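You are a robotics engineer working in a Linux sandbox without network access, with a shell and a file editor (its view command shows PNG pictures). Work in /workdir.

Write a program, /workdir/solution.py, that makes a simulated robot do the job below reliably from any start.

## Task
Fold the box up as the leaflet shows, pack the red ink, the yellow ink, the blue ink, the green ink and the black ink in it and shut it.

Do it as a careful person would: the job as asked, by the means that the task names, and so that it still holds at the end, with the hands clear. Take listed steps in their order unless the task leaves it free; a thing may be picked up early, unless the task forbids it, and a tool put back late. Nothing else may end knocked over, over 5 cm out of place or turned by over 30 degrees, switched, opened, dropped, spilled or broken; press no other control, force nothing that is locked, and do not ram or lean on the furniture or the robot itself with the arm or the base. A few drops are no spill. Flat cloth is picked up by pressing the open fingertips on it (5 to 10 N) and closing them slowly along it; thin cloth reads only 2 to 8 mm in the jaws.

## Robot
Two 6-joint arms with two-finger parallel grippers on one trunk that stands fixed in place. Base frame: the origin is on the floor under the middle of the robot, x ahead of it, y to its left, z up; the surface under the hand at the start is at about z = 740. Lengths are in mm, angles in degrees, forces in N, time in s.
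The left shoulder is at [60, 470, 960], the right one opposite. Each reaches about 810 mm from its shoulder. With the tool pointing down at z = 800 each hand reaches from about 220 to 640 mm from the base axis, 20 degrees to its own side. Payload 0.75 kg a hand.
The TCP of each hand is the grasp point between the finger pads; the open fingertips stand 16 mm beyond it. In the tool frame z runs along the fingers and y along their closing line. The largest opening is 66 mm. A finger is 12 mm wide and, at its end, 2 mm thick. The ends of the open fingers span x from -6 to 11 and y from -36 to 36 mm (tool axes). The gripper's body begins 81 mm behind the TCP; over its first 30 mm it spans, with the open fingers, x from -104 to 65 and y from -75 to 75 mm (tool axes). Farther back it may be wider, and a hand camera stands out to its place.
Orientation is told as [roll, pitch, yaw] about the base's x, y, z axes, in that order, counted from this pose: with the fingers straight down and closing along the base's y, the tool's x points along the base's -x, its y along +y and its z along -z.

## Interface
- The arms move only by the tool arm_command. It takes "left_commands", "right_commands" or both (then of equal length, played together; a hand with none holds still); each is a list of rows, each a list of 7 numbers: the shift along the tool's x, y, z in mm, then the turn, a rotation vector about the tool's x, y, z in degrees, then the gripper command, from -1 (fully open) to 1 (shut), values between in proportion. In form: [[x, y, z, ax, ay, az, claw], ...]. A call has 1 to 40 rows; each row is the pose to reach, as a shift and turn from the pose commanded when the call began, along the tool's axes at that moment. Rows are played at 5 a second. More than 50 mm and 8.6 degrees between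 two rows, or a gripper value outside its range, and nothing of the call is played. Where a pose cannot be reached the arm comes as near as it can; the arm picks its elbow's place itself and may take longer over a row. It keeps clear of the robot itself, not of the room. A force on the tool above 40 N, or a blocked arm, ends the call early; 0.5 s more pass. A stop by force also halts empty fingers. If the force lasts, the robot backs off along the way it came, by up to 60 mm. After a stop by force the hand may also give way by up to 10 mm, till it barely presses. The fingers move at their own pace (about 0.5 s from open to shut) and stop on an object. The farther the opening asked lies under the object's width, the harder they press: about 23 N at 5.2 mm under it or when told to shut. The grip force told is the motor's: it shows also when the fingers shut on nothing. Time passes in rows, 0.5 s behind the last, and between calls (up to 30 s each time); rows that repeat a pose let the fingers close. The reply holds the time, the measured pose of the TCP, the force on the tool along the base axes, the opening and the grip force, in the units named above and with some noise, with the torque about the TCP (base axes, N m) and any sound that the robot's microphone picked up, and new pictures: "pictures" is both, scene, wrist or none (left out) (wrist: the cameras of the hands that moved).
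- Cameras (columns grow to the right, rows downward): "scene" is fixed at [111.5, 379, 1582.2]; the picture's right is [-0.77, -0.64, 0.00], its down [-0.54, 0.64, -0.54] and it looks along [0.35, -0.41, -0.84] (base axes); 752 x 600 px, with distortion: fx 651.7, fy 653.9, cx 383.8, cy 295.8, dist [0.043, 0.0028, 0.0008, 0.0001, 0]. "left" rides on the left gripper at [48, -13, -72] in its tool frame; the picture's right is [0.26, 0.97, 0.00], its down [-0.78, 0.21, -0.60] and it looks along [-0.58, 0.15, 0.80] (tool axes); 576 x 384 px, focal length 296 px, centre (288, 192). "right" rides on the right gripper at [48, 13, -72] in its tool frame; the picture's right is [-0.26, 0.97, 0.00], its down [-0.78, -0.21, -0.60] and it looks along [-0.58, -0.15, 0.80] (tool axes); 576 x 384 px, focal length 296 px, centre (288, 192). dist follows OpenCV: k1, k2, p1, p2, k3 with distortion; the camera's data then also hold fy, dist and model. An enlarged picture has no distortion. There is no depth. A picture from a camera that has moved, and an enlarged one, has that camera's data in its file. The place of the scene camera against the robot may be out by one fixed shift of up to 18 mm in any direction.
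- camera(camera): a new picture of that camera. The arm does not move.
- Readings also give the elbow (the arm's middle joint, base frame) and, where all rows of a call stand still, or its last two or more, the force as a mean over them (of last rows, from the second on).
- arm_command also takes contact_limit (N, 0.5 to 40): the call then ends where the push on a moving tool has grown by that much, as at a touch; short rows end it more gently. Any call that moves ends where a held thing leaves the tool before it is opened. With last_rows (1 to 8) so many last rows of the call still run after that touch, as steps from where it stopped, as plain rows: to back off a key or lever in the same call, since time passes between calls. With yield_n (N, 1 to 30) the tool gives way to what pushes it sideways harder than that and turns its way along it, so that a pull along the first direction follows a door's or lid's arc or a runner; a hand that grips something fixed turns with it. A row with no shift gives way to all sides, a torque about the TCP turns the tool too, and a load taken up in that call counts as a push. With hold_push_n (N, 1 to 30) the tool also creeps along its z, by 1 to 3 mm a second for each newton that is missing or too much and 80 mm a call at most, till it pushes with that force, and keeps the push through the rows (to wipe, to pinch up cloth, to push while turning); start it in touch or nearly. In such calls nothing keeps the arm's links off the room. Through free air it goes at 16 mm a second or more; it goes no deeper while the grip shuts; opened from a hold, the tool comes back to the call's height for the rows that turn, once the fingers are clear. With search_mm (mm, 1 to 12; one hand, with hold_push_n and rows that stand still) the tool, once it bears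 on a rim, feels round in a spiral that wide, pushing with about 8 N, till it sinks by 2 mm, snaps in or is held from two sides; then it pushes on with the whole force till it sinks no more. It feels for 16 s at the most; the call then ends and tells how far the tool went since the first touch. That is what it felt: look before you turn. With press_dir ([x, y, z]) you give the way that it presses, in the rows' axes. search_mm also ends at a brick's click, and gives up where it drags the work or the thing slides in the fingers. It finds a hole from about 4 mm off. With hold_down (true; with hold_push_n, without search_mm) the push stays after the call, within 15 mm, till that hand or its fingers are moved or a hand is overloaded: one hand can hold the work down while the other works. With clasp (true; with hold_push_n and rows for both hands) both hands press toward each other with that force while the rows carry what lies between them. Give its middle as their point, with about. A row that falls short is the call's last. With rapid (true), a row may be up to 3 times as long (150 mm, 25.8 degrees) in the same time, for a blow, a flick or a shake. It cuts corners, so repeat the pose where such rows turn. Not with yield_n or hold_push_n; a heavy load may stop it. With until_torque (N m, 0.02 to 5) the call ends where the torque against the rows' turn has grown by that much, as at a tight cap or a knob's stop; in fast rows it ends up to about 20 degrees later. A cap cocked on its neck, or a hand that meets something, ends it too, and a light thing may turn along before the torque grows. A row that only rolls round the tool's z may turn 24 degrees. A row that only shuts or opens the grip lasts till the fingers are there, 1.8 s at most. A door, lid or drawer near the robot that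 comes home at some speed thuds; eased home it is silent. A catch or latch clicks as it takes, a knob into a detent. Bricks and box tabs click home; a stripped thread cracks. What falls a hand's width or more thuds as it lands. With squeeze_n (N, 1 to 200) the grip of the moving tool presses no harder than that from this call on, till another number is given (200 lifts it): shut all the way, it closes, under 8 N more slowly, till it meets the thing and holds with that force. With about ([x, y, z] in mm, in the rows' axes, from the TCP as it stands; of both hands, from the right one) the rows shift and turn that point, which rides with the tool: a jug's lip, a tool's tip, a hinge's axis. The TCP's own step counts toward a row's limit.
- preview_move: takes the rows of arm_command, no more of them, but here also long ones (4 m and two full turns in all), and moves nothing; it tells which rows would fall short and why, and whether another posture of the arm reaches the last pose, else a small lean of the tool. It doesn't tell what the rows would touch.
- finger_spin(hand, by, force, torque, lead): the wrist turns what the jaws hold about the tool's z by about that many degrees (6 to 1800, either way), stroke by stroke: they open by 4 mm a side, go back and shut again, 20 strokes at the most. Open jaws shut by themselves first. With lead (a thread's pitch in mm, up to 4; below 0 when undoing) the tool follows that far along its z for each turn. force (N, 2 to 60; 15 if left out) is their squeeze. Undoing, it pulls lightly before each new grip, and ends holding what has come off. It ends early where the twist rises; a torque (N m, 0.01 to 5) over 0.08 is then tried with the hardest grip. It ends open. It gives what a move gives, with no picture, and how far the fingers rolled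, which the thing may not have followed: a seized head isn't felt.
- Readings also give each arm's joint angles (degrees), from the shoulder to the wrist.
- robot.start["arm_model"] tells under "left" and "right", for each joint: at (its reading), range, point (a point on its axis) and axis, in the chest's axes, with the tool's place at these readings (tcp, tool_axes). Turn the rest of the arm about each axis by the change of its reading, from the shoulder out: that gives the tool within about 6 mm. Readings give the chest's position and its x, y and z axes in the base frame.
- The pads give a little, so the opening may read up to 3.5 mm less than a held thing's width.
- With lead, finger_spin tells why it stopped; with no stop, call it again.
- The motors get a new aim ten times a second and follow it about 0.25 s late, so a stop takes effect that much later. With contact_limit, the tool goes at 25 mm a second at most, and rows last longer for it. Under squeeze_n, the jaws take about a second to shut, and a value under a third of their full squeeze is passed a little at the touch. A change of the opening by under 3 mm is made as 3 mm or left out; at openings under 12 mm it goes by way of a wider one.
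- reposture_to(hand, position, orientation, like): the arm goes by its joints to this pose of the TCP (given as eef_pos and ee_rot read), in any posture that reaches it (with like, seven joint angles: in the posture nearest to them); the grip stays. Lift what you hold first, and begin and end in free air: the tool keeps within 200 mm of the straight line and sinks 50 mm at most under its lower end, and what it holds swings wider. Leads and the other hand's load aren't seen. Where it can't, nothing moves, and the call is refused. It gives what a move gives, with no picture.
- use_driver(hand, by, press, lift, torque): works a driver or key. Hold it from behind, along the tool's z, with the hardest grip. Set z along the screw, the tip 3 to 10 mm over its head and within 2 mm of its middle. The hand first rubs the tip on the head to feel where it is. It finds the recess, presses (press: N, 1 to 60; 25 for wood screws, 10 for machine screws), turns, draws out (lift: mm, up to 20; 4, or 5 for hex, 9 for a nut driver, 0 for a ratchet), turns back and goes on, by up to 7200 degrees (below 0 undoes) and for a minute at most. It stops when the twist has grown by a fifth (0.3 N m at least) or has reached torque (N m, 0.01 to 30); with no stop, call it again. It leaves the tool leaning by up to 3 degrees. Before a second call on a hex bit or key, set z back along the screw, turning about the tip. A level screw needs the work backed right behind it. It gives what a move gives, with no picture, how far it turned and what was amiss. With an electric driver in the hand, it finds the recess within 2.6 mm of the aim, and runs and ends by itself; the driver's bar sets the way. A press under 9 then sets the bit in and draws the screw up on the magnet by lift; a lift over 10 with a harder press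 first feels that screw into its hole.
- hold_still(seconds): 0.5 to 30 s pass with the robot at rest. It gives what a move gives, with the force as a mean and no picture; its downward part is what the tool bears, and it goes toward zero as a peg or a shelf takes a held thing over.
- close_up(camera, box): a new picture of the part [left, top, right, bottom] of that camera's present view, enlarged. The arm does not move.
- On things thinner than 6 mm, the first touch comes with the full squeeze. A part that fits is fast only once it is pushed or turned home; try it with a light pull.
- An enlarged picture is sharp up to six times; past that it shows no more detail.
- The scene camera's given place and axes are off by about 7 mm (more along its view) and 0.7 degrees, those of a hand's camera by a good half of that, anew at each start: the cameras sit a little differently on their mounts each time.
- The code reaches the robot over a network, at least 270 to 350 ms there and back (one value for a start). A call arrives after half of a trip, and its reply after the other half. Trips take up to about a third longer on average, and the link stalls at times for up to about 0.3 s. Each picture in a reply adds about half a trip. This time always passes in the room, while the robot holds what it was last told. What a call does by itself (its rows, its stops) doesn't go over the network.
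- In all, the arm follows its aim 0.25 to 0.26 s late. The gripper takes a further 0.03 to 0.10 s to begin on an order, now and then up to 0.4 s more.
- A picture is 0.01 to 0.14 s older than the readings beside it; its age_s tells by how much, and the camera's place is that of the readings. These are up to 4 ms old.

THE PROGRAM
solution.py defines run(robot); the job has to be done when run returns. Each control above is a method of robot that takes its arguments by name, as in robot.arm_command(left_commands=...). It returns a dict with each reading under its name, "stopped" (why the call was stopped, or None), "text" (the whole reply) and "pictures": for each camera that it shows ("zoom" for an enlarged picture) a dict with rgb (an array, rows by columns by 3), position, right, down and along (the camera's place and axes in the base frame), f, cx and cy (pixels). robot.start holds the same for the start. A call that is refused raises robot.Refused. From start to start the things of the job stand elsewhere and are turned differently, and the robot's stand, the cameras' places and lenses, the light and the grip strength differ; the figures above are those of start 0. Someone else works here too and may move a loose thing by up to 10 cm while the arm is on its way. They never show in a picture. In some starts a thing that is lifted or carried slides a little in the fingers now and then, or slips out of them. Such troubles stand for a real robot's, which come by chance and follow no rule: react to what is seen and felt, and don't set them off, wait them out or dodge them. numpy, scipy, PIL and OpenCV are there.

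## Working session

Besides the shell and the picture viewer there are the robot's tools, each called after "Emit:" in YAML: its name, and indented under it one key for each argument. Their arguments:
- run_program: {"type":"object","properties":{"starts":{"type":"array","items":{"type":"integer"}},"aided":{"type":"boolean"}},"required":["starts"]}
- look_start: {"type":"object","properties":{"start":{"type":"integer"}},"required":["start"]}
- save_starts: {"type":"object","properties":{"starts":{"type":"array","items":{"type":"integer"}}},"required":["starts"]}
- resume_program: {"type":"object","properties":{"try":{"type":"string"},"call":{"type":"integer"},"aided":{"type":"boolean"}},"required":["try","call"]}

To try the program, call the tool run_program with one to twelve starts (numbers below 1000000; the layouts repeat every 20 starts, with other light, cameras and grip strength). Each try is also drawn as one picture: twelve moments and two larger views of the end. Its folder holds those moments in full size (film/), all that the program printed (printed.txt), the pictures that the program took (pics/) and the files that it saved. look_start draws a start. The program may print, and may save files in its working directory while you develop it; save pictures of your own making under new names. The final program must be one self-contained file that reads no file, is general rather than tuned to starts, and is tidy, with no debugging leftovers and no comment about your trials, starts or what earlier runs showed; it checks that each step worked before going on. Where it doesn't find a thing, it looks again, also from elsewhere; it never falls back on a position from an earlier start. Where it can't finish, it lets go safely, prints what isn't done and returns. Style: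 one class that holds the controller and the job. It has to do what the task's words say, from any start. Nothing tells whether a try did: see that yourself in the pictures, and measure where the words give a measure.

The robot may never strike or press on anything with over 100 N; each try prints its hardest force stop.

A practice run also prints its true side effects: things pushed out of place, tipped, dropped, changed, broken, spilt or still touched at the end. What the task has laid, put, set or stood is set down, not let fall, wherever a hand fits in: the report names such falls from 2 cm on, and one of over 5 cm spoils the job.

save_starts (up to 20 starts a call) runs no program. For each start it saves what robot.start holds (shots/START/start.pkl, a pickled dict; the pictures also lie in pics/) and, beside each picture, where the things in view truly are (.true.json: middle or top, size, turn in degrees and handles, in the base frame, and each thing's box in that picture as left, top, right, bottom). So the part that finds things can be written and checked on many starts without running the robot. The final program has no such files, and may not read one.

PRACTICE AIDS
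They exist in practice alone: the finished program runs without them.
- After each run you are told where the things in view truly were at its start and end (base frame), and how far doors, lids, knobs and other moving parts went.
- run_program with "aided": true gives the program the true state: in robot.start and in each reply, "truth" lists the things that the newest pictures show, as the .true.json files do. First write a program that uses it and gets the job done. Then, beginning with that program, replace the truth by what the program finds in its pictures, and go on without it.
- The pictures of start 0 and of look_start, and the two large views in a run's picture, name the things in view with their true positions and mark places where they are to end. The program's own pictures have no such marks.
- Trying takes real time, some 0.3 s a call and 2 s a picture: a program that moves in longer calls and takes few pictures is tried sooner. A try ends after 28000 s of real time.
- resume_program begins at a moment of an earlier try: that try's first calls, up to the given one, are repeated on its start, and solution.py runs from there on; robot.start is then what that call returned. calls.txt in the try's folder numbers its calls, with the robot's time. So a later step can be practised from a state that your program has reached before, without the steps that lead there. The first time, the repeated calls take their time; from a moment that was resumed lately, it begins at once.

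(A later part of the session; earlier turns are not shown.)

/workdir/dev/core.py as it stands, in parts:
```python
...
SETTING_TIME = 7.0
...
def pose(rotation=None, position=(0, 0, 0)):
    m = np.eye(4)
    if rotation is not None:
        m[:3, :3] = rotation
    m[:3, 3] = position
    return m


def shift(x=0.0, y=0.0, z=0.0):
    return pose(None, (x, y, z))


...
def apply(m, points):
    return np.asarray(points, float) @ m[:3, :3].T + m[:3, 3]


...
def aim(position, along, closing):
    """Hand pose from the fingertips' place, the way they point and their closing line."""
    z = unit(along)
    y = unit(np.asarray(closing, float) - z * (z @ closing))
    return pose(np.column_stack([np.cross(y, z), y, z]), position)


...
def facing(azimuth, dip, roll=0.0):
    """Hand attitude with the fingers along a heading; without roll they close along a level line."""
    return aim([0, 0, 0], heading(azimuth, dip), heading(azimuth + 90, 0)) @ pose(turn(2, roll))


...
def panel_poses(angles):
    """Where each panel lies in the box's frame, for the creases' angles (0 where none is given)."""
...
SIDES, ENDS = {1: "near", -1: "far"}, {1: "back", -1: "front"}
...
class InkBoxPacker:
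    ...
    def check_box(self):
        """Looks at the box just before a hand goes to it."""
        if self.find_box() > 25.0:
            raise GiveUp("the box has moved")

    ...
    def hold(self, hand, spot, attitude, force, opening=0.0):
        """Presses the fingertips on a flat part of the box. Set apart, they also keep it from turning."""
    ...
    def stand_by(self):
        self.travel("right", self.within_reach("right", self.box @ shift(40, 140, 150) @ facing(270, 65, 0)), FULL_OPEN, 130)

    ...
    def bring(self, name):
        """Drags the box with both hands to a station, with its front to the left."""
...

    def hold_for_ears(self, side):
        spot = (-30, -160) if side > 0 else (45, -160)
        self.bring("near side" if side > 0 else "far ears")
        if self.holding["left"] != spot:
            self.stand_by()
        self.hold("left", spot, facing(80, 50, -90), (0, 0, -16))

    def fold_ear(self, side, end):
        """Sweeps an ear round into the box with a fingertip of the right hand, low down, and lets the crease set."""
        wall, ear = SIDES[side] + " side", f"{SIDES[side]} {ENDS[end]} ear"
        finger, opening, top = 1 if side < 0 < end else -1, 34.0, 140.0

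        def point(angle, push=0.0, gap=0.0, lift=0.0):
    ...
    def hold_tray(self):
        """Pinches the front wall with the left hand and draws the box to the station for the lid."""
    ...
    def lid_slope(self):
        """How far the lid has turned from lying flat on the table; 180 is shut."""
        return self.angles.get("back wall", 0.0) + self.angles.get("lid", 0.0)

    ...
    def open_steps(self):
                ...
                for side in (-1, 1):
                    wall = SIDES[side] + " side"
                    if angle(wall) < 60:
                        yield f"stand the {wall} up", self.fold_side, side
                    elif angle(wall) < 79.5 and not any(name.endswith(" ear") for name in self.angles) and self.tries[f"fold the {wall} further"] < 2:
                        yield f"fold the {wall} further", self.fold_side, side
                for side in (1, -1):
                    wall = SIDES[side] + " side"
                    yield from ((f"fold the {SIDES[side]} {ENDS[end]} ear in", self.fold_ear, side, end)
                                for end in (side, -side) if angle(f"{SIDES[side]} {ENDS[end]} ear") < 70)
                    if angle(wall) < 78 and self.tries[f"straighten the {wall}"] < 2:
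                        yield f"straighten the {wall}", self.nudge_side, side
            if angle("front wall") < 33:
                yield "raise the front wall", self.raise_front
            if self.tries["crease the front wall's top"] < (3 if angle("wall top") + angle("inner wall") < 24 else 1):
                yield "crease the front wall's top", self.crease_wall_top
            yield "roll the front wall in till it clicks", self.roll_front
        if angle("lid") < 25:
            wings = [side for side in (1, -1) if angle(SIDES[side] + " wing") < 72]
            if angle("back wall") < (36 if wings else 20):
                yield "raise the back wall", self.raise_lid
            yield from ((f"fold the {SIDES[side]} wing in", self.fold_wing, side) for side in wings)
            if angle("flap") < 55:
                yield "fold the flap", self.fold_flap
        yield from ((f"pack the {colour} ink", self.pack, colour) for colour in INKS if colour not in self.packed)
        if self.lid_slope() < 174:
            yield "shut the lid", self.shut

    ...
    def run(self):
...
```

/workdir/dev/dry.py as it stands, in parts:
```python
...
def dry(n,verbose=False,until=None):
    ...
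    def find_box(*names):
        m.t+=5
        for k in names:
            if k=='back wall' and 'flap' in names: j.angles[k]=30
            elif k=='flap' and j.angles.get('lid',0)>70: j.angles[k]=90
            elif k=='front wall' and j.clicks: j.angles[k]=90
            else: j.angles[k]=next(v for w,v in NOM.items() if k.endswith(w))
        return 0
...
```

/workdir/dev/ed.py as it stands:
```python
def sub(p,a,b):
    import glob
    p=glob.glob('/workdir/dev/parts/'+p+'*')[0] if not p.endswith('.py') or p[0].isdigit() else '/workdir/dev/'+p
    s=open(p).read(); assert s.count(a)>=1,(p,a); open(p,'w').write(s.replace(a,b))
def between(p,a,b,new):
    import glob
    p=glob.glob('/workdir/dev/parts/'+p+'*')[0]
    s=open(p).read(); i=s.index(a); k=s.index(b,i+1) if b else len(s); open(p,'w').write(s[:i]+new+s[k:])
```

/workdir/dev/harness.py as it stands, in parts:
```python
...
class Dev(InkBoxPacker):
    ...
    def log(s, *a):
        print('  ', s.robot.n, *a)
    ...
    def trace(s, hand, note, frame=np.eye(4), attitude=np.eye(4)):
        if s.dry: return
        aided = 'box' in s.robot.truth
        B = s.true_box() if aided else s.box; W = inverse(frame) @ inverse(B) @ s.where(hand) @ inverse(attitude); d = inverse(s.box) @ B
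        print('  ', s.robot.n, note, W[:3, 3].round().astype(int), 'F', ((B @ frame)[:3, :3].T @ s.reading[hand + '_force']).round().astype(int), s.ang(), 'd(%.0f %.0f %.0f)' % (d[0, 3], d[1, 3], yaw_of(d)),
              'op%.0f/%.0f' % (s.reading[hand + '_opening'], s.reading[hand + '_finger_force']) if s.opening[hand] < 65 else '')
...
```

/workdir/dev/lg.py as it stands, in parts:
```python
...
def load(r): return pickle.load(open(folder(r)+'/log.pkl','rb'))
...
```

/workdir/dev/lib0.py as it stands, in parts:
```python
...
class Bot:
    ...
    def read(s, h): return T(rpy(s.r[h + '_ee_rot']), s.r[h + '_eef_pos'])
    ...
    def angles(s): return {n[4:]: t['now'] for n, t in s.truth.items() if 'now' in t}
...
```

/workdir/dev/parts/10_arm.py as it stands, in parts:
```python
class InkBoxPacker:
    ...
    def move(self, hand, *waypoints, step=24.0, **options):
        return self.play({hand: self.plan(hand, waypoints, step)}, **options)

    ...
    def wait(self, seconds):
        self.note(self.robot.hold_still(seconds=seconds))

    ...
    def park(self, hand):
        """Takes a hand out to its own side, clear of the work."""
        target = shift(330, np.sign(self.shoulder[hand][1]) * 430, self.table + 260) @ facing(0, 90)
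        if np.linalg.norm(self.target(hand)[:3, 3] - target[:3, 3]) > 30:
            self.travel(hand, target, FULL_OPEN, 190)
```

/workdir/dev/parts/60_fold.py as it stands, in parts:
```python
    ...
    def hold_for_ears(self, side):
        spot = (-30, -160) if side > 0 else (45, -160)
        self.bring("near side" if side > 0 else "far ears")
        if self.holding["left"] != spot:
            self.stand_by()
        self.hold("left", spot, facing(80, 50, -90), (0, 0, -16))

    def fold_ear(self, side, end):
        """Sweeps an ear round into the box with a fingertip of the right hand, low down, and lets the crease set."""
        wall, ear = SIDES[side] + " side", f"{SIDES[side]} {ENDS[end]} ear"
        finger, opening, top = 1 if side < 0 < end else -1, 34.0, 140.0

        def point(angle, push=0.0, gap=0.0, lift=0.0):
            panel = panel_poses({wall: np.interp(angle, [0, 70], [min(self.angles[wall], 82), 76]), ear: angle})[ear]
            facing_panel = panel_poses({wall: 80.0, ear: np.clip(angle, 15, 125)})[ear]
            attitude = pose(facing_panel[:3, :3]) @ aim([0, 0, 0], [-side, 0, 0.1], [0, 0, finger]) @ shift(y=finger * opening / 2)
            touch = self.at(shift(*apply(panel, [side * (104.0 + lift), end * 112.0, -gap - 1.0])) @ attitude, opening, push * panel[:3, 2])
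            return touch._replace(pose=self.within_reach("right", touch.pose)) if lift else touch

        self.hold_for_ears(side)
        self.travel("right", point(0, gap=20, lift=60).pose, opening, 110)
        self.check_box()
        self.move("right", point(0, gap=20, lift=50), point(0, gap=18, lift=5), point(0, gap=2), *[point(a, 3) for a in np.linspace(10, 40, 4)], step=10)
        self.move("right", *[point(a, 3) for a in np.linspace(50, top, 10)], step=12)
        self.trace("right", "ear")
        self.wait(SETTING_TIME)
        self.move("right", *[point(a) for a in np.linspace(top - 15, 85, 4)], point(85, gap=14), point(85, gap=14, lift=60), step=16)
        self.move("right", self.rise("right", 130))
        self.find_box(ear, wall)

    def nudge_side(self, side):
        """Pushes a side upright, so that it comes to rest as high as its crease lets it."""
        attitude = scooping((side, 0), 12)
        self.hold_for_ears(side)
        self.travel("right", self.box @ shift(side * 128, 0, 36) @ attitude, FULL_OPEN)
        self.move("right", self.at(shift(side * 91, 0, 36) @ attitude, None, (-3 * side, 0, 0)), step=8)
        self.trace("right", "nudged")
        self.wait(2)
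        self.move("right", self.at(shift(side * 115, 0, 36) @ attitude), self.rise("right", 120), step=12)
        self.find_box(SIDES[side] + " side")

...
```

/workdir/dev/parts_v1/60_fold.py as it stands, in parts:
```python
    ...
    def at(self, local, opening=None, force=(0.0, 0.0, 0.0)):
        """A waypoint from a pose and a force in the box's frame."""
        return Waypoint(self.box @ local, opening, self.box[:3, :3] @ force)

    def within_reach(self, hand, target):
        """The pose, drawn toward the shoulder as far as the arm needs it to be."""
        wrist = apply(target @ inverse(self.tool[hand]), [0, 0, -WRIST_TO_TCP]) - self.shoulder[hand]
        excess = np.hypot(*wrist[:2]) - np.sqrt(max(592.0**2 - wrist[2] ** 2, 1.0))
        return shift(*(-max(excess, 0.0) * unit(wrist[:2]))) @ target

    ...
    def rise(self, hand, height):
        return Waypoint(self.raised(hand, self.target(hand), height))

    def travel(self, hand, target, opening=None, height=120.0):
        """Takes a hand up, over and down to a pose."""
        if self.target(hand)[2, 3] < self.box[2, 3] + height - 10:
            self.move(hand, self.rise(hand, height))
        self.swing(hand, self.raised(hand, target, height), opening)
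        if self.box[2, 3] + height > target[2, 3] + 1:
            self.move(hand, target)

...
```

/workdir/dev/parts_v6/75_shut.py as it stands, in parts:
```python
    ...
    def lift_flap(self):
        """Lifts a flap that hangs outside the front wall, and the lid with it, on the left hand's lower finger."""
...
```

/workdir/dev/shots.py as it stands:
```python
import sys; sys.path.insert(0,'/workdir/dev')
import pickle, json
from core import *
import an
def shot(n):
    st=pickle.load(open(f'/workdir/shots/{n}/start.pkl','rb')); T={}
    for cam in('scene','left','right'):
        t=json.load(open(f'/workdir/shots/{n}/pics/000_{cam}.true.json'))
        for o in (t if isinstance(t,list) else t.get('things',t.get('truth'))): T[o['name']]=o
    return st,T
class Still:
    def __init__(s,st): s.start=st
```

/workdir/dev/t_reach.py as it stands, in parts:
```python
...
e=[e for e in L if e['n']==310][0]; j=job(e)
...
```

```bash
cd /workdir/dev; cat > /tmp/j.py <<'EOF'
import pickle,glob,numpy as np
for d in sorted(glob.glob('/workdir/runs/061_start*')):
    L=pickle.load(open(d+'/log.pkl','rb'))[0]
    s=d[-3:]
    for ear,tag,side in (('right back ear','fold the near back ear in','right side'),('left back ear','fold the far back ear in','left side')):
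        seq=[(e['n'],e['time_s'],e['tag'],t['now']) for e in L for t in e.get('truth') or [] if t['name']=='box '+ear]
        own=[x for x in seq if x[2]==tag]; mx=max(own,key=lambda x:x[3])
        later=[x for x in seq if x[0]>own[-1][0]]
        bw=[x for x in later if x[2]=='raise the back wall'][0]
        s+=f' | max {mx[3]:.1f} end {own[-1][3]:.1f} +60s {[x for x in later if x[1]>own[-1][1]+60][0][3]:.1f} bw {bw[3]:.1f}'
    print(s)
EOF
python /tmp/j.py; cd ..; ./cmp 61 'fold the .* back ear' ' ear ' 100; cat dev/dry.py
```

```text
100: 172 ear [77 20 20] F [4 6 6] ns=65 nbe=141 d(-1 -0 1) op34/0
100: 265 ear [-75  20  22] F [10  6  3] fs=66 fbe=141 d(-1 3 1) op34/0
102: 225 ear [76 22 21] F [5 7 3] ns=66 nbe=142 d(-0 1 -1) op34/0
102: 317 ear [-76  22  22] F [9 7 2] fs=67 fbe=140 d(0 1 0) op34/0
104: 169 ear [76 21 21] F [4 7 5] ns=67 nbe=139 d(-1 1 -0) op34/0
104: 261 ear [-75  22  22] F [11  7  3] fbe=140 d(-0 0 -0) op34/0
106: 169 ear [75 20 20] F [4 7 3] ns=66 nbe=142 d(0 2 -1) op34/0
106: 302 ear [-78  21  21] F [9 6 3] fbe=141 d(1 1 -1) op34/0
107: 205 ear [76 21 22] F [4 6 4] ns=67 nbe=142 d(-1 2 -1) op34/0
107: 297 ear [-77  21  23] F [10  6  2] fs=67 fbe=141 d(-0 1 -1) op34/0
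108: 191 ear [76 23 22] F [3 5 4] ns=69 nbe=141 d(1 1 -0) op34/0
108: 283 ear [-77  22  21] F [10  7  4] fs=66 fbe=142 d(0 0 -0) op34/0
111: 167 ear [75 21 21] F [0 2 4] ns=68 nbe=141 d(0 1 0) op34/0
111: 259 ear [-76  22  23] F [9 5 3] fbe=139 d(-0 1 0) op34/0
112: 270 ear [76 25 22] F [6 7 2] ns=67 nbe=139 d(1 0 -1) op34/0
112: 364 ear [-76  23  21] F [10  6  3] fs=67 fbe=141 d(1 -1 -0) op34/0
113: 205 ear [75 21 21] F [5 7 4] nbe=139 ns=68 d(1 1 -0) op34/0
113: 298 ear [-75  22  22] F [10  6  3] fbe=141 d(0 -0 0) op34/0
115: 223 ear [76 22 19] F [2 4 4] nbe=140 ns=66 d(0 1 -1) op34/0
115: 316 ear [-76  21  22] F [10  6  3] fbe=141 d(0 0 -0) op34/0
116: 233 ear [76 22 22] F [1 3 5] ns=68 nbe=139 d(-1 1 -1) op34/0
116: 326 ear [-76  23  22] F [11  8  3] fs=67 fbe=140 d(0 -1 -0) op34/0
117: 225 ear [74 19 22] F [3 5 4] nbe=142 ns=70 d(1 2 0) op34/1
117: 317 ear [-77  21  23] F [9 6 3] fbe=142 fs=67 d(-0 1 0) op34/0
import sys; sys.path.insert(0,'/workdir/dev')
import shots, geom
from geom import cloud, body, forearm, Mock
from core import *
ns={'__name__':'sol','RESUME':None}; exec(open('/workdir/dev/core.py').read()+open('/workdir/dev/harness.py').read(),ns); Dev=ns['Dev']
NOM={'wall top':32,'side':82,'ear':84,'front wall':46,'back wall':44,'wing':85,'flap':70,'lid':93}
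LEAF=[(630,96),(606,40),(614,0),(610,0),(590,44),(638,0),(586,88),(648,16),(636,46),(634,-6),(636,116),(580,52),(598,24),(566,-70),(622,-12),(566,-105),(624,36),(630,-102),(632,18),(592,65)]
def dry(n,verbose=False,until=None):
    st,T=shots.shot(n); m=Mock(None,st); spy=ns['Spy'](m); j=Dev(spy); m.j=j; j.dry=True; worst={}; at={}; out=[]
    ns['print']=(lambda *a,**k: out.append(' '.join(map(str,a))))
    j.box=pose(turn(2,T['box']['yaw']),[*T['box']['centre'][:2],740])
    inks={c:np.array([*T[c+' ink']['centre'][:2],740.]) for c in INKS if c+' ink' in T}
    for k,c in enumerate(INKS): inks.setdefault(c,np.array([250.+60*k,max(p[1] for p in inks.values())+0,740]))
    j.inks=inks; X,Y=TABLE_MAP[...,0],TABLE_MAP[...,1]; j.bare=((X>250)&(X<600)&(Y<max(105,max(p[1] for p in inks.values())+30))).astype(np.uint8)
    j.leaflet=LEAF[n]
    def find_box(*names):
        m.t+=5
        for k in names:
            if k=='back wall' and 'flap' in names: j.angles[k]=30
            elif k=='flap' and j.angles.get('lid',0)>70: j.angles[k]=90
            elif k=='front wall' and j.clicks: j.angles[k]=90
            else: j.angles[k]=next(v for w,v in NOM.items() if k.endswith(w))
        return 0
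    j.find_box=find_box; j.look_at_pot=lambda hand,c,grip:(j.travel(hand, j.raised(hand, grip @ shift(z=-75), 75), FULL_OPEN, 80),0)[1]; j.has_pot=lambda h:True
    rep=m.reply
    def reply():
        r=rep()
        if j.holding['left']=='wall': r['left_opening']=9; r['text']='heard: click, click' if not j.set_creases else ''
        return r
    m.reply=reply
    def view_blank(hand,*a):
        j.hand_view=lambda h:{}; j.fit_camera=lambda *a:(0,0,0); Dev.view_blank(j,hand,*a)
    play=Dev.play; cache={}
    def chk(plans,**k):
        N=max(map(len,plans.values())); prev=dict(j.goal); free=sys._getframe(1).f_code.co_name=='swing'
        key=(j.box.tobytes(),str(j.angles),str(j.inks))
        if key not in cache:
            saved=j.inks; j.inks={}; cache.clear(); cache[key]=j.obstacles(); j.inks=saved
        for i in range(0,N):
            C={};w={}
            for h in HANDS:
                q,o=plans[h][min(i,len(plans[h])-1)][:2] if h in plans else (j.goal[h],j.opening[h])
                M=j.hand_at(h,q); C[h]=apply(M,cloud(h,o)); F=forearm(j,h,q)
                if h in plans:
                    a=geom.env_clear(C[h],LEAF[n][0]); b=geom.env_clear(F,LEAF[n][0])
                    w[h[0]+'plat']=min(a[0],b[0]-40)+10; w[h[0]+'leaf']=min(geom.env_clear(np.vstack([C[h][C[h][:,1]<LEAF[n][1]+10],[[0,0,900]]]),LEAF[n][0])[1],b[1]-40)+15; B=apply(M,body(h,o)); w[h[0]+'low']=B[:,2].min()-740+5
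                    z=C[h][(C[h][:,1]>25)]; 
                    pots=[p for c,p in j.inks.items() if c not in spy.tag and c not in j.packed]
                    if pots: w[h[0]+'pots']=12+min(np.linalg.norm(np.maximum(np.c_[np.linalg.norm(C[h][:,:2]-p[:2],axis=1)-21,C[h][:,2]-761],0),axis=1).min() for p in pots)
                    w[h[0]+'q5']=abs(q[4])+8; w[h[0]+'dq']=35-abs(q-prev[h]).max(); prev[h]=q
                    if free: w[h[0]+'free']=cache[key].query(C[h],distance_upper_bound=40)[0].min()+5
            w['hands']=cKDTree(C['left']).query(C['right'],distance_upper_bound=50)[0].min()
            W=worst.setdefault(spy.tag,{})
            for k_,v in w.items():
                if v<W.get(k_,1e9): W[k_]=v; hh='left' if k_[0]=='l' else 'right' if k_[0]=='r' else list(plans)[0]; at[spy.tag,k_]=apply(inverse(j.box),j.hand_at(hh,prev[hh])[:3,3]).round().astype(int).tolist()
        return play(j,plans,**k)
    j.play=chk; ns['STOP']=until; j.take_stock=lambda: (_ for _ in ()).throw(KeyboardInterrupt)
    try:
        spy.tag='cal'
        for h in HANDS: j.park(h)
        for h in HANDS:
            for l in BLANK_LOOKOUTS: view_blank(h,*l)
            j.park(h)
        spy.tag='survey'
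        for hand,x,y,az in TABLE_LOOKOUTS: j.park(OTHER[hand]); j.travel(hand,pose(None,[x,y,970.])@facing(az,65),FULL_OPEN)
        j.carry_on()
        if 'x' in sys.argv:
            spy.tag='again'; j.angles.update({'back wall':52,'lid':51,'flap':64}); j.park('left'); j.park('right'); j.set_ajar(); print([j.goal[h].round() for h in HANDS])
            spy.tag='lift'; j.lift_flap(); print(j.goal['left'].round())
            spy.tag='stock'
            for hand, y in (("left", -170), ("right", 200)): j.park(hand); j.travel(hand, j.within_reach(hand, j.box @ shift(0, y, 245) @ facing(90 * np.sign(-y), 80)), FULL_OPEN)
    except KeyboardInterrupt: pass
    except Exception:
        import traceback; print(spy.tag,traceback.format_exc()[-600:])
    print('#',n,'time',round(m.t),[l for l in out if 'Trying' in l],[l.split('carry')[1][:70] for l in out if 'carry' in l and float(l.split()[4])<4])
    if verbose: print('\n'.join(out))
    for t,w in worst.items():
        s=' '.join(f'{k}={v:.0f}'+str(at[t,k]).replace(' ','') for k,v in w.items() if v<20)
        if s: print('   ',t,s)
if __name__=='__main__':
    for n in eval(sys.argv[1]): dry(n,'v' in sys.argv[2:],next((a[2:] for a in sys.argv[2:] if a.startswith('u=')),None))Traceback (most recent call last):
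  File "/tmp/j.py", line 6, in <module>
    seq=[(e['n'],e['time_s'],e['tag'],t['now']) for e in L for t in e.get('truth') or [] if t['name']=='box '+ear]
                 ~^^^^^^^^^^
KeyError: 'time_s'
```

```bash
cd /workdir/dev; cat > /tmp/e.py <<'EOF'
from ed import *
between('60','    def fold_ear(self','    def nudge_side','''    def fold_ear(self, side, end):
        """Sweeps an ear round into the box with a fingertip of the right hand, low down, and lets the crease set.

        A back ear is bent further than a front one: if it sprang back over the crease, it would jam the back wall."""
        wall, ear = SIDES[side] + " side", f"{SIDES[side]} {ENDS[end]} ear"
        finger, start, top = 1 if side < 0 < end else -1, self.angles.get(ear, 0.0), 149.0 if end > 0 else 141.0
        locked = wall in self.set_creases

        def point(angle, push=0.0, gap=0.0, lift=0.0):
            lean = self.angles[wall] if locked else np.interp(angle, [0, 70], [min(self.angles[wall], 82), 76])
            panel, opening = panel_poses({wall: lean, ear: angle})[ear], np.interp(angle, [115, 149], [34, 20])
            facing_panel = panel_poses({wall: np.interp(angle, [85, 135], [90, 103]) if locked else 80.0, ear: np.clip(angle, 15, 125)})[ear]
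            attitude = pose(facing_panel[:3, :3]) @ aim([0, 0, 0], [-side, 0, 0.1], [0, 0, finger]) @ shift(y=finger * opening / 2)
            touch = self.at(shift(*apply(panel, [side * (104.0 + lift), end * 112.0, -gap - 1.0])) @ attitude, opening, push * panel[:3, 2])
            return touch._replace(pose=self.within_reach("right", touch.pose)) if lift else touch

        if locked:
            self.hold_tray()
        else:
            self.hold_for_ears(side)
        self.travel("right", point(start, gap=20, lift=60).pose, 34.0, 110)
        self.check_box()
        self.move("right", point(start, gap=20, lift=50), point(start, gap=18, lift=5), point(start, gap=2),
                  *[point(a, 3) for a in np.linspace(10, 40, 4) if a > start], step=10)
        self.move("right", *[point(a, 3) for a in np.linspace(50, top, 10) if a > start], step=12)
        self.trace("right", "ear")
        self.wait(SETTING_TIME)
        self.move("right", *[point(a) for a in np.linspace(top - 15, 85, 4)], point(85, gap=14), point(85, gap=14, lift=60), step=16)
        self.move("right", self.rise("right", 130))
        self.find_box(ear, *[wall] * (not locked))

''')
sub('90','''                    yield from ((f"fold the {SIDES[side]} {ENDS[end]} ear in", self.fold_ear, side, end)
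                                for end in (side, -side) if angle(f"{SIDES[side]} {ENDS[end]} ear") < 70)
''','''                    for end in (side, -side):
                        ear = f"{SIDES[side]} {ENDS[end]} ear"
                        if angle(ear) < (83 if end > 0 and self.tries[f"fold the {ear} in"] < 2 else 70):
                            yield f"fold the {ear} in", self.fold_ear, side, end
''')
sub('90','''        if angle("lid") < 25:
            wings = [side for side in (1, -1) if angle(SIDES[side] + " wing") < 72]
''','''        if angle("lid") < 25 or not self.packed:
            wings = [side for side in (1, -1) if angle(SIDES[side] + " wing") < 72]
            for side in (1, -1) if angle("back wall") < 15 and self.lid_slope() > 9 else ():
                if self.tries[f"push the {SIDES[side]} back ear clear"] < self.tries["raise the back wall"]:
                    yield f"push the {SIDES[side]} back ear clear", self.fold_ear, side, 1
''')
EOF
PYTHONPATH=. python /tmp/e.py; grep -n "def between" -A4 ed.py; sed -n '/def fold_ear/,/def nudge_side/p' parts/60_fold.py | tail -8
python - <<'EOF'
s=open('/workdir/dev/dry.py').read()
s=s.replace("""            spy.tag='lift'; j.lift_flap(); print(j.goal['left'].round())
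""","""            j.angles.update({'back wall':5,'lid':13,'flap':1,'near wing':0,'far wing':0,'near back ear':82,'far back ear':82}); j.park('left'); j.park('right')
            for sd in (1,-1): spy.tag='ear%d'%sd; j.angles['near side']=j.angles['far side']=89; j.fold_ear(sd,1)
""")
open('/workdir/dev/dry.py','w').write(s)
EOF
python build.py dev; python dry.py 4,17 x | tail -30
```

```text
5:def between(p,a,b,new):
6-    import glob
7-    p=glob.glob('/workdir/dev/parts/'+p+'*')[0]
8-    s=open(p).read(); i=s.index(a); k=s.index(b,i+1) if b else len(s); open(p,'w').write(s[:i]+new+s[k:])
        self.move("right", *[point(a, 3) for a in np.linspace(50, top, 10) if a > start], step=12)
        self.trace("right", "ear")
        self.wait(SETTING_TIME)
        self.move("right", *[point(a) for a in np.linspace(top - 15, 85, 4)], point(85, gap=14), point(85, gap=14, lift=60), step=16)
        self.move("right", self.rise("right", 130))
        self.find_box(ear, *[wall] * (not locked))

    def nudge_side(self, side):
[array([-45.,  42., 100., -99.,  36., 132.]), array([ 31.,  28., 118.,  79.,  36., -37.])]
# 4 time 1407 [] [' black left 0.0 [390.  72. 747.] [366.  -81.1 750. ] [ 0.2 -0.3 -0.9]']
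    fold the near front ear in hands=16[56,-92,23]
    crease the front wall's top hands=16[0,-66,7]
    roll the front wall in till it clicks hands=19[44,-95,131]
    raise the back wall rlow=20[0,261,13]
    ear1 hands=1[55,40,17]
    ear-1 hands=5[-72,23,17]
[array([-45.,  42., 100., -99.,  36., 132.]), array([ 31.,  28., 118.,  79.,  36., -37.])]
# 17 time 1454 [] [' black left -0.3 [568.   2. 747.] [366.  -81.1 750. ] [ 0.4 -0.3 -0.9]']
    cal rdq=13[83,63,106]
    fold the near front ear in hands=16[56,-92,23]
    crease the front wall's top hands=16[0,-66,7]
    roll the front wall in till it clicks hands=19[44,-95,131]
    raise the back wall rlow=20[0,261,13]
    ear1 hands=1[55,40,17]
    ear-1 hands=5[-72,23,17]
```

```bash
cd /workdir/dev; cat > /tmp/e.py <<'EOF'
from ed import *
sub('60','''        if locked:
            self.hold_tray()
        else:
            self.hold_for_ears(side)
''','''        self.hold_for_ears(side)
''')
between('60','    def hold_for_ears','    def fold_ear','''    def hold_for_ears(self, side):
        """Holds the box down with the left hand: by the flat front flap, or by the top of the front wall once that is locked."""
        if self.set_creases:
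            spot, attitude, opening = (0, -63), shift(z=46) @ facing(90, 42), 56.0
        else:
            spot, attitude, opening = (-30, -160) if side > 0 else (45, -160), facing(80, 50, -90), 0.0
            self.bring("near side" if side > 0 else "far ears")
        if self.holding["left"] != spot:
            self.stand_by()
        self.hold("left", spot, attitude, (0, 0, -16), opening)

''')
sub('60','''        locked = wall in self.set_creases
''','''        locked = bool(self.set_creases)
''')
EOF
PYTHONPATH=. python /tmp/e.py; python build.py dev; python dry.py 4 x | tail -30
cat > xe.py <<'EOF'
STOP='fold the near wing'
def experiment(s):
    s.tries['raise the back wall']=1; s.work=s.carry_on; s.run()
EOF
python build.py xe.py 61_116 514
```

```text
resume 061_start116 call 514Traceback (most recent call last):
  File "/workdir/dev/dry.py", line 82, in <module>
    for n in eval(sys.argv[1]): dry(n,'v' in sys.argv[2:],next((a[2:] for a in sys.argv[2:] if a.startswith('u=')),None))
             ~~~~^^^^^^^^^^^^^
TypeError: 'int' object is not iterable
```

```bash
cd /workdir/dev; python dry.py 4, x | tail -30
```

```text
[array([-45.,  42., 100., -99.,  36., 132.]), array([ 31.,  28., 118.,  79.,  36., -37.])]
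# 4 time 1398 [] [' black left 0.0 [390.  72. 747.] [366.  -81.1 750. ] [ 0.2 -0.3 -0.9]']
    fold the near front ear in hands=16[56,-92,23]
    crease the front wall's top hands=16[0,-66,7]
    roll the front wall in till it clicks hands=19[44,-95,131]
    raise the back wall rlow=20[0,261,13]
```

Emit:
resume_program:
  try: "061_start116"
  call: 514
  aided: true

```text
start 116: the program ran to its end; ended at 1844 s after 390 calls; force stops 0; side effects: none; picture: runs/062_start116/film.png
truly, at the start (base frame, mm): box middle [379.0, -236.0, 741.0], turned -158.0 degrees; red ink middle [466.0, 114.0, 750.0], turned -22.0 degrees; box inside top [379.0, -237.0, 743.0], turned -158.0 degrees; yellow ink middle [533.0, 113.0, 750.0], turned 91.0 degrees; blue ink middle [560.0, -121.0, 750.0], turned 25.0 degrees; green ink middle [424.0, -10.0, 750.0], turned 82.0 degrees; black ink middle [349.0, 105.0, 750.0], turned 144.0 degrees; box wall top middle [333.0, -121.0, 741.0], turned to -0.0 degrees (shut 90.0, open 0.0); box front wall middle [343.0, -147.0, 741.0], turned to -0.0 degrees (shut 90.0, open 0.0); box inner wall middle [323.0, -96.0, 741.0], turned to 0.0 degrees (shut 90.0, open 0.0); box right front ear middle [235.0, -188.0, 741.0], turned to -0.0 degrees (shut 90.0, open 0.0); box left front ear middle [450.0, -103.0, 741.0], turned to -0.0 degrees (shut 90.0, open 0.0); box right side middle [271.0, -278.0, 741.0], turned to 0.0 degrees (shut 90.0, open 0.0); box left side middle [486.0, -193.0, 741.0], turned to 0.0 degrees (shut 90.0, open 0.0); box back wall middle [414.0, -325.0, 741.0], turned to -0.0 degrees (shut 90.0, open 0.0); box right back ear middle [307.0, -367.0, 741.0], turned to 0.0 degrees (shut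 90.0, open 0.0)
truly, at the end (base frame, mm): box middle [359.0, -89.0, 741.0], turned 179.0 degrees; red ink middle [466.0, 114.0, 750.0], turned -22.0 degrees; box inside top [359.0, -91.0, 743.0], turned 179.0 degrees; yellow ink middle [533.0, 113.0, 750.0], turned 91.0 degrees; blue ink middle [559.0, -9.0, 750.0], turned 33.0 degrees; green ink middle [422.0, 45.0, 750.0], turned 86.0 degrees; black ink middle [349.0, 105.0, 750.0], turned 144.0 degrees; box lid flap middle [356.0, -342.0, 819.0], turned to 1.2 degrees (shut 90.0, open 0.0); box lid middle [357.0, -267.0, 777.0], turned to 24.6 degrees (shut 90.0, open 0.0); box right lid wing middle [252.0, -268.0, 778.0], turned to 0.2 degrees (shut 90.0, open 0.0); box left lid wing middle [462.0, -271.0, 778.0], turned to 0.2 degrees (shut 90.0, open 0.0); box back wall middle [358.0, -185.0, 743.0], turned to 4.1 degrees (shut 90.0, open 0.0); box right back ear middle [294.0, -155.0, 766.0], turned to 93.2 degrees (shut 90.0, open 0.0); box left back ear middle [423.0, -156.0, 766.0], turned to 93.5 degrees (shut 90.0, open 0.0); box right side middle [268.0, -88.0, 766.0], turned to 89.6 degrees (shut 90.0, open 0.0); box left side middle [451.0, -90.0, 766.0], turned to 89.6 degrees (shut 90.0, open 0.0)
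truly, parts that move: box wall top turns from 90 (shut) to 0 (open) degrees: -0 at the start, -0.3 to 98.1 on the way, 93.4 at the end; box front wall turns from 90 (shut) to 0 (open) degrees: -0 at the start, -0.2 to 90.6 on the way, 89.4 at the end; box inner wall turns from 90 (shut) to 0 (open) degrees: 0 at the start, -0.1 to 108.6 on the way, 85.7 at the end; box right front ear turns from 90 (shut) to 0 (open) degrees: -0 at the start, -10.4 to 138.5 on the way, 89.6 at the end; box left front ear turns from 90 (shut) to 0 (open) degrees: -0 at the start, -6.3 to 143.3 on the way, 89.6 at the end; box right side turns from 90 (shut) to 0 (open) degrees: 0 at the start, 0 to 139.5 on the way, 89.6 at the end; box left side turns from 90 (shut) to 0 (open) degrees: 0 at the start, 0 to 137.5 on the way, 89.6 at the end; box back wall turns from 90 (shut) to 0 (open) degrees: -0 at the start, -0.7 to 6.5 on the way, 4.1 at the end
716 t1448 push the near back ear clear
   726 see q0.89 (366 -81 180)  e(2 -1 1)  | 
   734 see q0.93 (365 -81 180)  e(2 -1 1)  | 
   736 ear [75 24 16] F [2 4 3] nbe=153 d(-2 1 -1) op20/0
   742 see q0.94 (365 -81 180) nbe:92 e(2 -1 1)  | nbe=93
== 742 t1500 push the far back ear clear
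   748 see q0.93 (365 -82 180)  e(2 -0 1)  | 
   750 ear [-71  23  18] F [7 8 3] fbe=152 d(-2 0 -1) op20/0
   756 see q0.93 (366 -81 181) fbe:94 e(3 -0 1)  | fbe=94
== 756 t1534 raise the back wall
   765 see q0.90 (367 -81 181)  e(2 -1 1)  | 
   770 see q0.91 (366 -79 181)  e(2 -0 1)  | 
   775 under [ -4 268  40] F [-8  1 -8]  d(-3 -5 -1) op0/23
   777 100 [  2  37 196] F [ 8  8 -3]  d(-3 0 -1) op0/23
   782 see q0.87 (367 -80 181) bw:4 e(2 -0 1)  | 
== 782 t1589 push the near back ear clear
   792 see q0.89 (367 -81 181)  e(2 -1 1)  | 
   800 see q0.94 (367 -81 181)  e(2 -1 1) iw+10 | 
   802 ear [76 25 15] F [3 8 4] nbe=155 d(-2 1 -1) op20/0
   808 VISION q0.93 (364 -72 180) nbe:92 e(2 -0 1) wt-12 iw+12 | wt=94 iw=86 nbe=93
== 808 t1640 push the far back ear clear
   814 VISION q0.91 (364 -73 180)  e(2 1 1) wt-12 iw+12 | 
   816 ear [-71  23  18] F [ 9 10  2] fbe=152 d(-2 -1 -1) op20/0
   822 VISION q0.92 (364 -72 180) fbe:93 e(3 -0 1) wt-12 iw+13 | fbe=94
== 822 t1674 raise the back wall
   831 VISION q0.92 (365 -72 180)  e(2 -1 1) wt-13 iw+13 | 
   836 VISION q0.91 (365 -71 180)  e(2 -1 1) wt-13 iw+12 | 
   840 VISION q0.90 (366 -77 180)  e(2 -1 0) wt-13 iw+12 | 
   845 under [ -5 267  40] F [-7 -1 -8]  d(1 -3 -0) op0/26
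   847 100 [  0  35 197] F [ 8  8 -2] lid=30 d(-0 1 -1) op0/26
   852 VISION q0.87 (364 -79 180) bw:4 e(2 0 1) wt-12 iw+12 | 
== 852 t1733 push the near back ear clear
   862 see q0.89 (366 -82 180)  e(2 -1 1) wt-11 iw+12 | lid=25
   870 see q0.94 (367 -83 180)  e(2 -1 1) wt-11 iw+12 | 
   872 ear [75 24 16] F [0 3 4] nbe=154 d(-2 1 -1) op20/0
   878 see q0.94 (366 -82 179) nbe:92 e(2 -1 0) wt-11 iw+12 | nbe=93
== 878 t1785 push the far back ear clear
   884 VISION q0.92 (366 -83 180)  e(3 -0 1) wt-11 iw+12 | 
   886 ear [-70  23  17] F [8 9 4] fbe=151 d(-3 0 -1) op20/0
   892 VISION q0.93 (366 -81 180) fbe:92 e(2 -1 1) wt-11 iw+12 | fbe=94
Stopped: could not raise the back wall. Not done: push the near back ear clear; push the far back ear clear; raise the back wall; fold the near wing in; fold the far wing in; fold the flap; pack the red ink; pack the yellow ink; pack the blue ink; pack the green ink; pack the black ink; shut the lid.
END t1844 904
```

```bash
cd /workdir; grep -H "Trying\|thud\|topped\|VISION" runs/061_*/printed.txt | cut -c10-190; for d in runs/061_*; do echo -n "${d: -3}: "; grep "^==" $d/printed.txt | cut -d' ' -f4- | sort | uniq -c | awk '$1>1' | tr -s ' \n' ' '; grep -c "further\|straighten" $d/printed.txt; done
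```

```text
start102/printed.txt:   508 VISION q0.91 (366 -79 181) bw:42 e(2 -2 1) bw+43 lid-10 | 
start102/printed.txt:   513 VISION q0.91 (366 -80 181)  e(1 -1 1) bw+42 | 
start102/printed.txt:   522 VISION q0.85 (369 -81 181) bw:43 nW:86 e(1 2 -0) bw+43 | flap=-2 lid=-7 nW=86
start102/printed.txt:   527 VISION q0.94 (369 -80 181)  e(0 -0 -0) bw+42 | 
start102/printed.txt:   536 VISION q0.86 (368 -79 181) bw:41 fW:88 e(1 -1 0) bw+41 | flap=-8 lid=-11 fW=89
start102/printed.txt:   541 VISION q0.96 (368 -79 181)  e(1 -1 0) bw+42 | 
start102/printed.txt:   550 VISION q0.97 (368 -80 181) bw:29 flap:74 e(-0 -1 -0) bw+30 | flap=72 lid=1
start104/printed.txt:   450 VISION q0.93 (365 -80 180) bw:44 e(2 0 0) bw+44 lid-12 | 
start104/printed.txt:   455 VISION q0.93 (365 -80 180)  e(1 -0 0) bw+43 lid-12 | 
start104/printed.txt:   464 VISION q0.95 (367 -79 181) bw:42 nW:86 e(2 -0 1) bw+42 | nW=87 flap=-2
start104/printed.txt:   469 VISION q0.97 (367 -80 181)  e(1 1 1) bw+43 | 
start104/printed.txt:   478 VISION q0.94 (367 -79 181) bw:43 fW:88 e(1 0 -0) bw+43 | flap=-9 lid=-8 fW=89
start104/printed.txt:   483 VISION q0.95 (366 -80 181)  e(1 1 1) bw+43 | 
start104/printed.txt:   492 VISION q0.98 (366 -80 180) bw:28 flap:73 e(2 -0 0) bw+28 | flap=71 lid=1
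start106/printed.txt:   490 VISION q0.91 (367 -78 180) bw:43 e(0 -2 1) bw+43 lid-11 | 
start106/printed.txt:   495 VISION q0.95 (367 -79 180)  e(1 -1 1) bw+44 lid-12 | 
start106/printed.txt:   504 VISION q0.97 (367 -80 180) bw:46 nW:87 e(2 0 1) bw+46 | nW=86 flap=-3 lid=-5
start106/printed.txt:   509 VISION q0.99 (368 -81 180)  e(1 1 1) bw+46 | 
start106/printed.txt:   518 VISION q0.95 (367 -80 180) bw:45 fW:86 e(0 0 1) bw+45 | flap=-7 fW=87
start106/printed.txt:   523 VISION q0.97 (367 -79 180)  e(1 -1 1) bw+45 | 
start106/printed.txt:   532 VISION q0.93 (366 -80 180) bw:32 flap:71 e(1 -0 0) bw+32 | flap=71
start107/printed.txt:   482 VISION q0.89 (365 -78 180) bw:45 e(2 -2 0) bw+45 | nbe=85 lid=0
start107/printed.txt:   487 VISION q0.90 (366 -78 180)  e(1 -2 0) bw+45 | 
start107/printed.txt:   496 VISION q0.93 (367 -79 180) bw:47 nW:86 e(2 -0 0) bw+47 | nW=86 lid=-8 flap=-5
start107/printed.txt:   501 VISION q0.98 (368 -79 180)  e(1 -0 0) bw+47 | 
start107/printed.txt:   510 VISION q0.89 (367 -78 181) bw:47 fW:87 e(1 -0 1) bw+47 | lid=-10 flap=-8 fW=88
start107/printed.txt:   515 VISION q0.98 (367 -77 181)  e(1 -2 1) bw+47 | 
start107/printed.txt:   524 VISION q0.89 (367 -78 180) bw:35 flap:74 e(1 -1 0) bw+35 nbe-77 | flap=71
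start107/printed.txt:   534 VISION q0.84 (366 -79 180)  e(2 -1 0) nbe-77 | bw=28 iw=97
start107/printed.txt:   554 VISION q0.86 (366 -79 180)  e(1 -1 0) nbe-77 | 
start107/printed.txt:   575 VISION q0.91 (366 -79 180)  e(2 -1 0) nbe-77 | 
start107/printed.txt:   596 VISION q0.87 (366 -79 180)  e(2 -1 0) nbe-77 | 
start107/printed.txt:   617 VISION q0.92 (367 -68 183)  e(2 -1 1) nbe-77 | wt=84
start107/printed.txt:   639 VISION q0.94 (368 -68 183)  e(0 -1 1) nbe-77 | 
start107/printed.txt:   ! 649 ['stopped in row 7 (left hand): the held thing left the tool; the commanded pose is now the measured one']
start107/printed.txt:Trying to pack the black ink: stopped in row 7 (left hand): the held thing left the tool; the commanded pose is now the measured one
start107/printed.txt:   719 VISION q0.93 (368 -67 183) lid:94 e(2 1 1) fbe-13 | 
start108/printed.txt:   429 VISION q0.72 (341 -94 180)  e(-0 0 -0) ns-24 | 
start108/printed.txt:   520 VISION q0.91 (367 -79 180) bw:31 flap:74 e(0 1 0) bw-14 | nbe=84 flap=71
start111/printed.txt:   458 VISION q0.95 (367 -78 180) bw:45 e(0 -1 0) bw+45 lid-11 | nbe=85
start111/printed.txt:   463 VISION q0.93 (368 -78 180)  e(0 -1 0) bw+46 lid-12 | 
start111/printed.txt:   472 VISION q0.96 (369 -78 180) bw:44 nW:86 e(0 -0 0) bw+45 | flap=-4 nW=86 lid=-7
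start111/printed.txt:   477 VISION q0.98 (370 -78 180)  e(-1 -0 0) bw+45 | 
start111/printed.txt:   486 VISION q0.95 (369 -77 181) bw:46 fW:87 e(0 -0 -0) bw+46 | flap=-9 lid=-8 fW=88
start111/printed.txt:   491 VISION q0.95 (369 -77 181)  e(0 -0 0) bw+46 | 
start111/printed.txt:   500 VISION q0.98 (369 -78 181) bw:30 flap:73 e(-1 -0 1) bw+30 | flap=71
start112/printed.txt:   556 VISION q0.89 (365 -75 180) bw:39 e(1 0 0) bw+39 lid-16 | nbe=84 lid=28
start112/printed.txt:   561 VISION q0.91 (366 -76 180)  e(1 0 0) bw+38 lid-15 | 
start112/printed.txt:   570 VISION q0.92 (367 -75 181) bw:37 nW:85 e(2 1 1) bw+37 | nW=86 flap=-2
start112/printed.txt:   575 VISION q0.94 (368 -75 181)  e(2 1 1) bw+38 | 
start112/printed.txt:   584 VISION q0.93 (366 -76 181) bw:39 fW:85 e(1 1 1) bw+39 | flap=-8 lid=-1 fW=87
start112/printed.txt:   589 VISION q0.92 (366 -76 181)  e(1 0 1) bw+38 | 
start112/printed.txt:   598 VISION q0.99 (365 -77 180) bw:29 flap:71 e(0 1 0) bw+29 | flap=69 lid=13
start112/printed.txt:   ! 702 ['stopped in row 1 (left hand): the held thing left the tool; the commanded pose is now the measured one']
start112/printed.txt:Trying to pack the black ink: stopped in row 1 (left hand): the held thing left the tool; the commanded pose is now the measured one
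start113/printed.txt:Stopped: could not raise the back wall. Not done: raise the back wall; fold the near wing in; fold the far wing in; fold the flap; pack the blue ink; pack the g
start115/printed.txt:   515 VISION q0.96 (366 -79 180) bw:45 e(0 -1 0) bw+45 lid-13 | 
start115/printed.txt:   520 VISION q0.94 (366 -79 181)  e(-0 -1 1) bw+44 lid-11 | 
start115/printed.txt:   529 VISION q0.98 (367 -80 181) bw:45 nW:88 e(2 -0 -0) bw+45 | lid=-6 flap=-5 nW=87 wt=81
start115/printed.txt:   534 VISION q0.99 (368 -80 181)  e(0 0 -0) bw+45 | 
start115/printed.txt:   543 VISION q0.92 (367 -80 181) bw:46 fW:87 e(0 1 0) bw+46 | fW=88 lid=-7 flap=-7
start115/printed.txt:   548 VISION q0.96 (367 -79 181)  e(0 -1 0) bw+45 | 
start115/printed.txt:   557 VISION q0.92 (366 -81 181) bw:32 flap:72 e(-0 1 -0) bw+32 | flap=71
start116/printed.txt:Stopped: could not raise the back wall. Not done: raise the back wall; fold the near wing in; fold the far wing in; fold the flap; pack the red ink; pack the ye
start117/printed.txt:   486 VISION q0.90 (364 -81 180) bw:46 e(-0 -1 0) bw+46 | lid=0
start117/printed.txt:   491 VISION q0.93 (364 -80 180)  e(-1 -1 0) bw+44 | 
start117/printed.txt:   500 VISION q0.95 (365 -82 180) bw:46 nW:86 e(-1 0 0) bw+46 | lid=-5 flap=-2 nW=86
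start117/printed.txt:   505 VISION q0.98 (366 -82 180)  e(-1 0 0) bw+47 | 
start117/printed.txt:   514 VISION q0.89 (365 -81 180) bw:46 fW:86 e(-1 0 -1) bw+47 | fW=87 flap=-9
start117/printed.txt:   519 VISION q0.93 (364 -80 180)  e(-1 -1 -1) bw+45 | 
start117/printed.txt:   528 VISION q0.91 (365 -80 180) bw:31 flap:72 e(-1 -0 0) bw+32 | flap=71 nbe=84
start117/printed.txt:   675 VISION q0.86 (365 -72 180) lid:95 e(-1 -2 0) fbe-13 bw-5 nbe-12 | 
100:  2 raise the front wall 2
102:  2 raise the front wall 2
104:  2 raise the front wall 2
106:  2 raise the front wall 2
107:  2 pack the black ink 2 pack the green ink 2 raise the front wall 2
108:  2 raise the front wall 2
111:  2 raise the front wall 2
112:  2 pack the black ink 2 raise the front wall 2 stand the near side up 2
113:  6 raise the back wall 2 raise the front wall 2
115:  2 raise the front wall 2
116:  6 raise the back wall 2 raise the front wall 2 stand the near side up 2
117: 2
```

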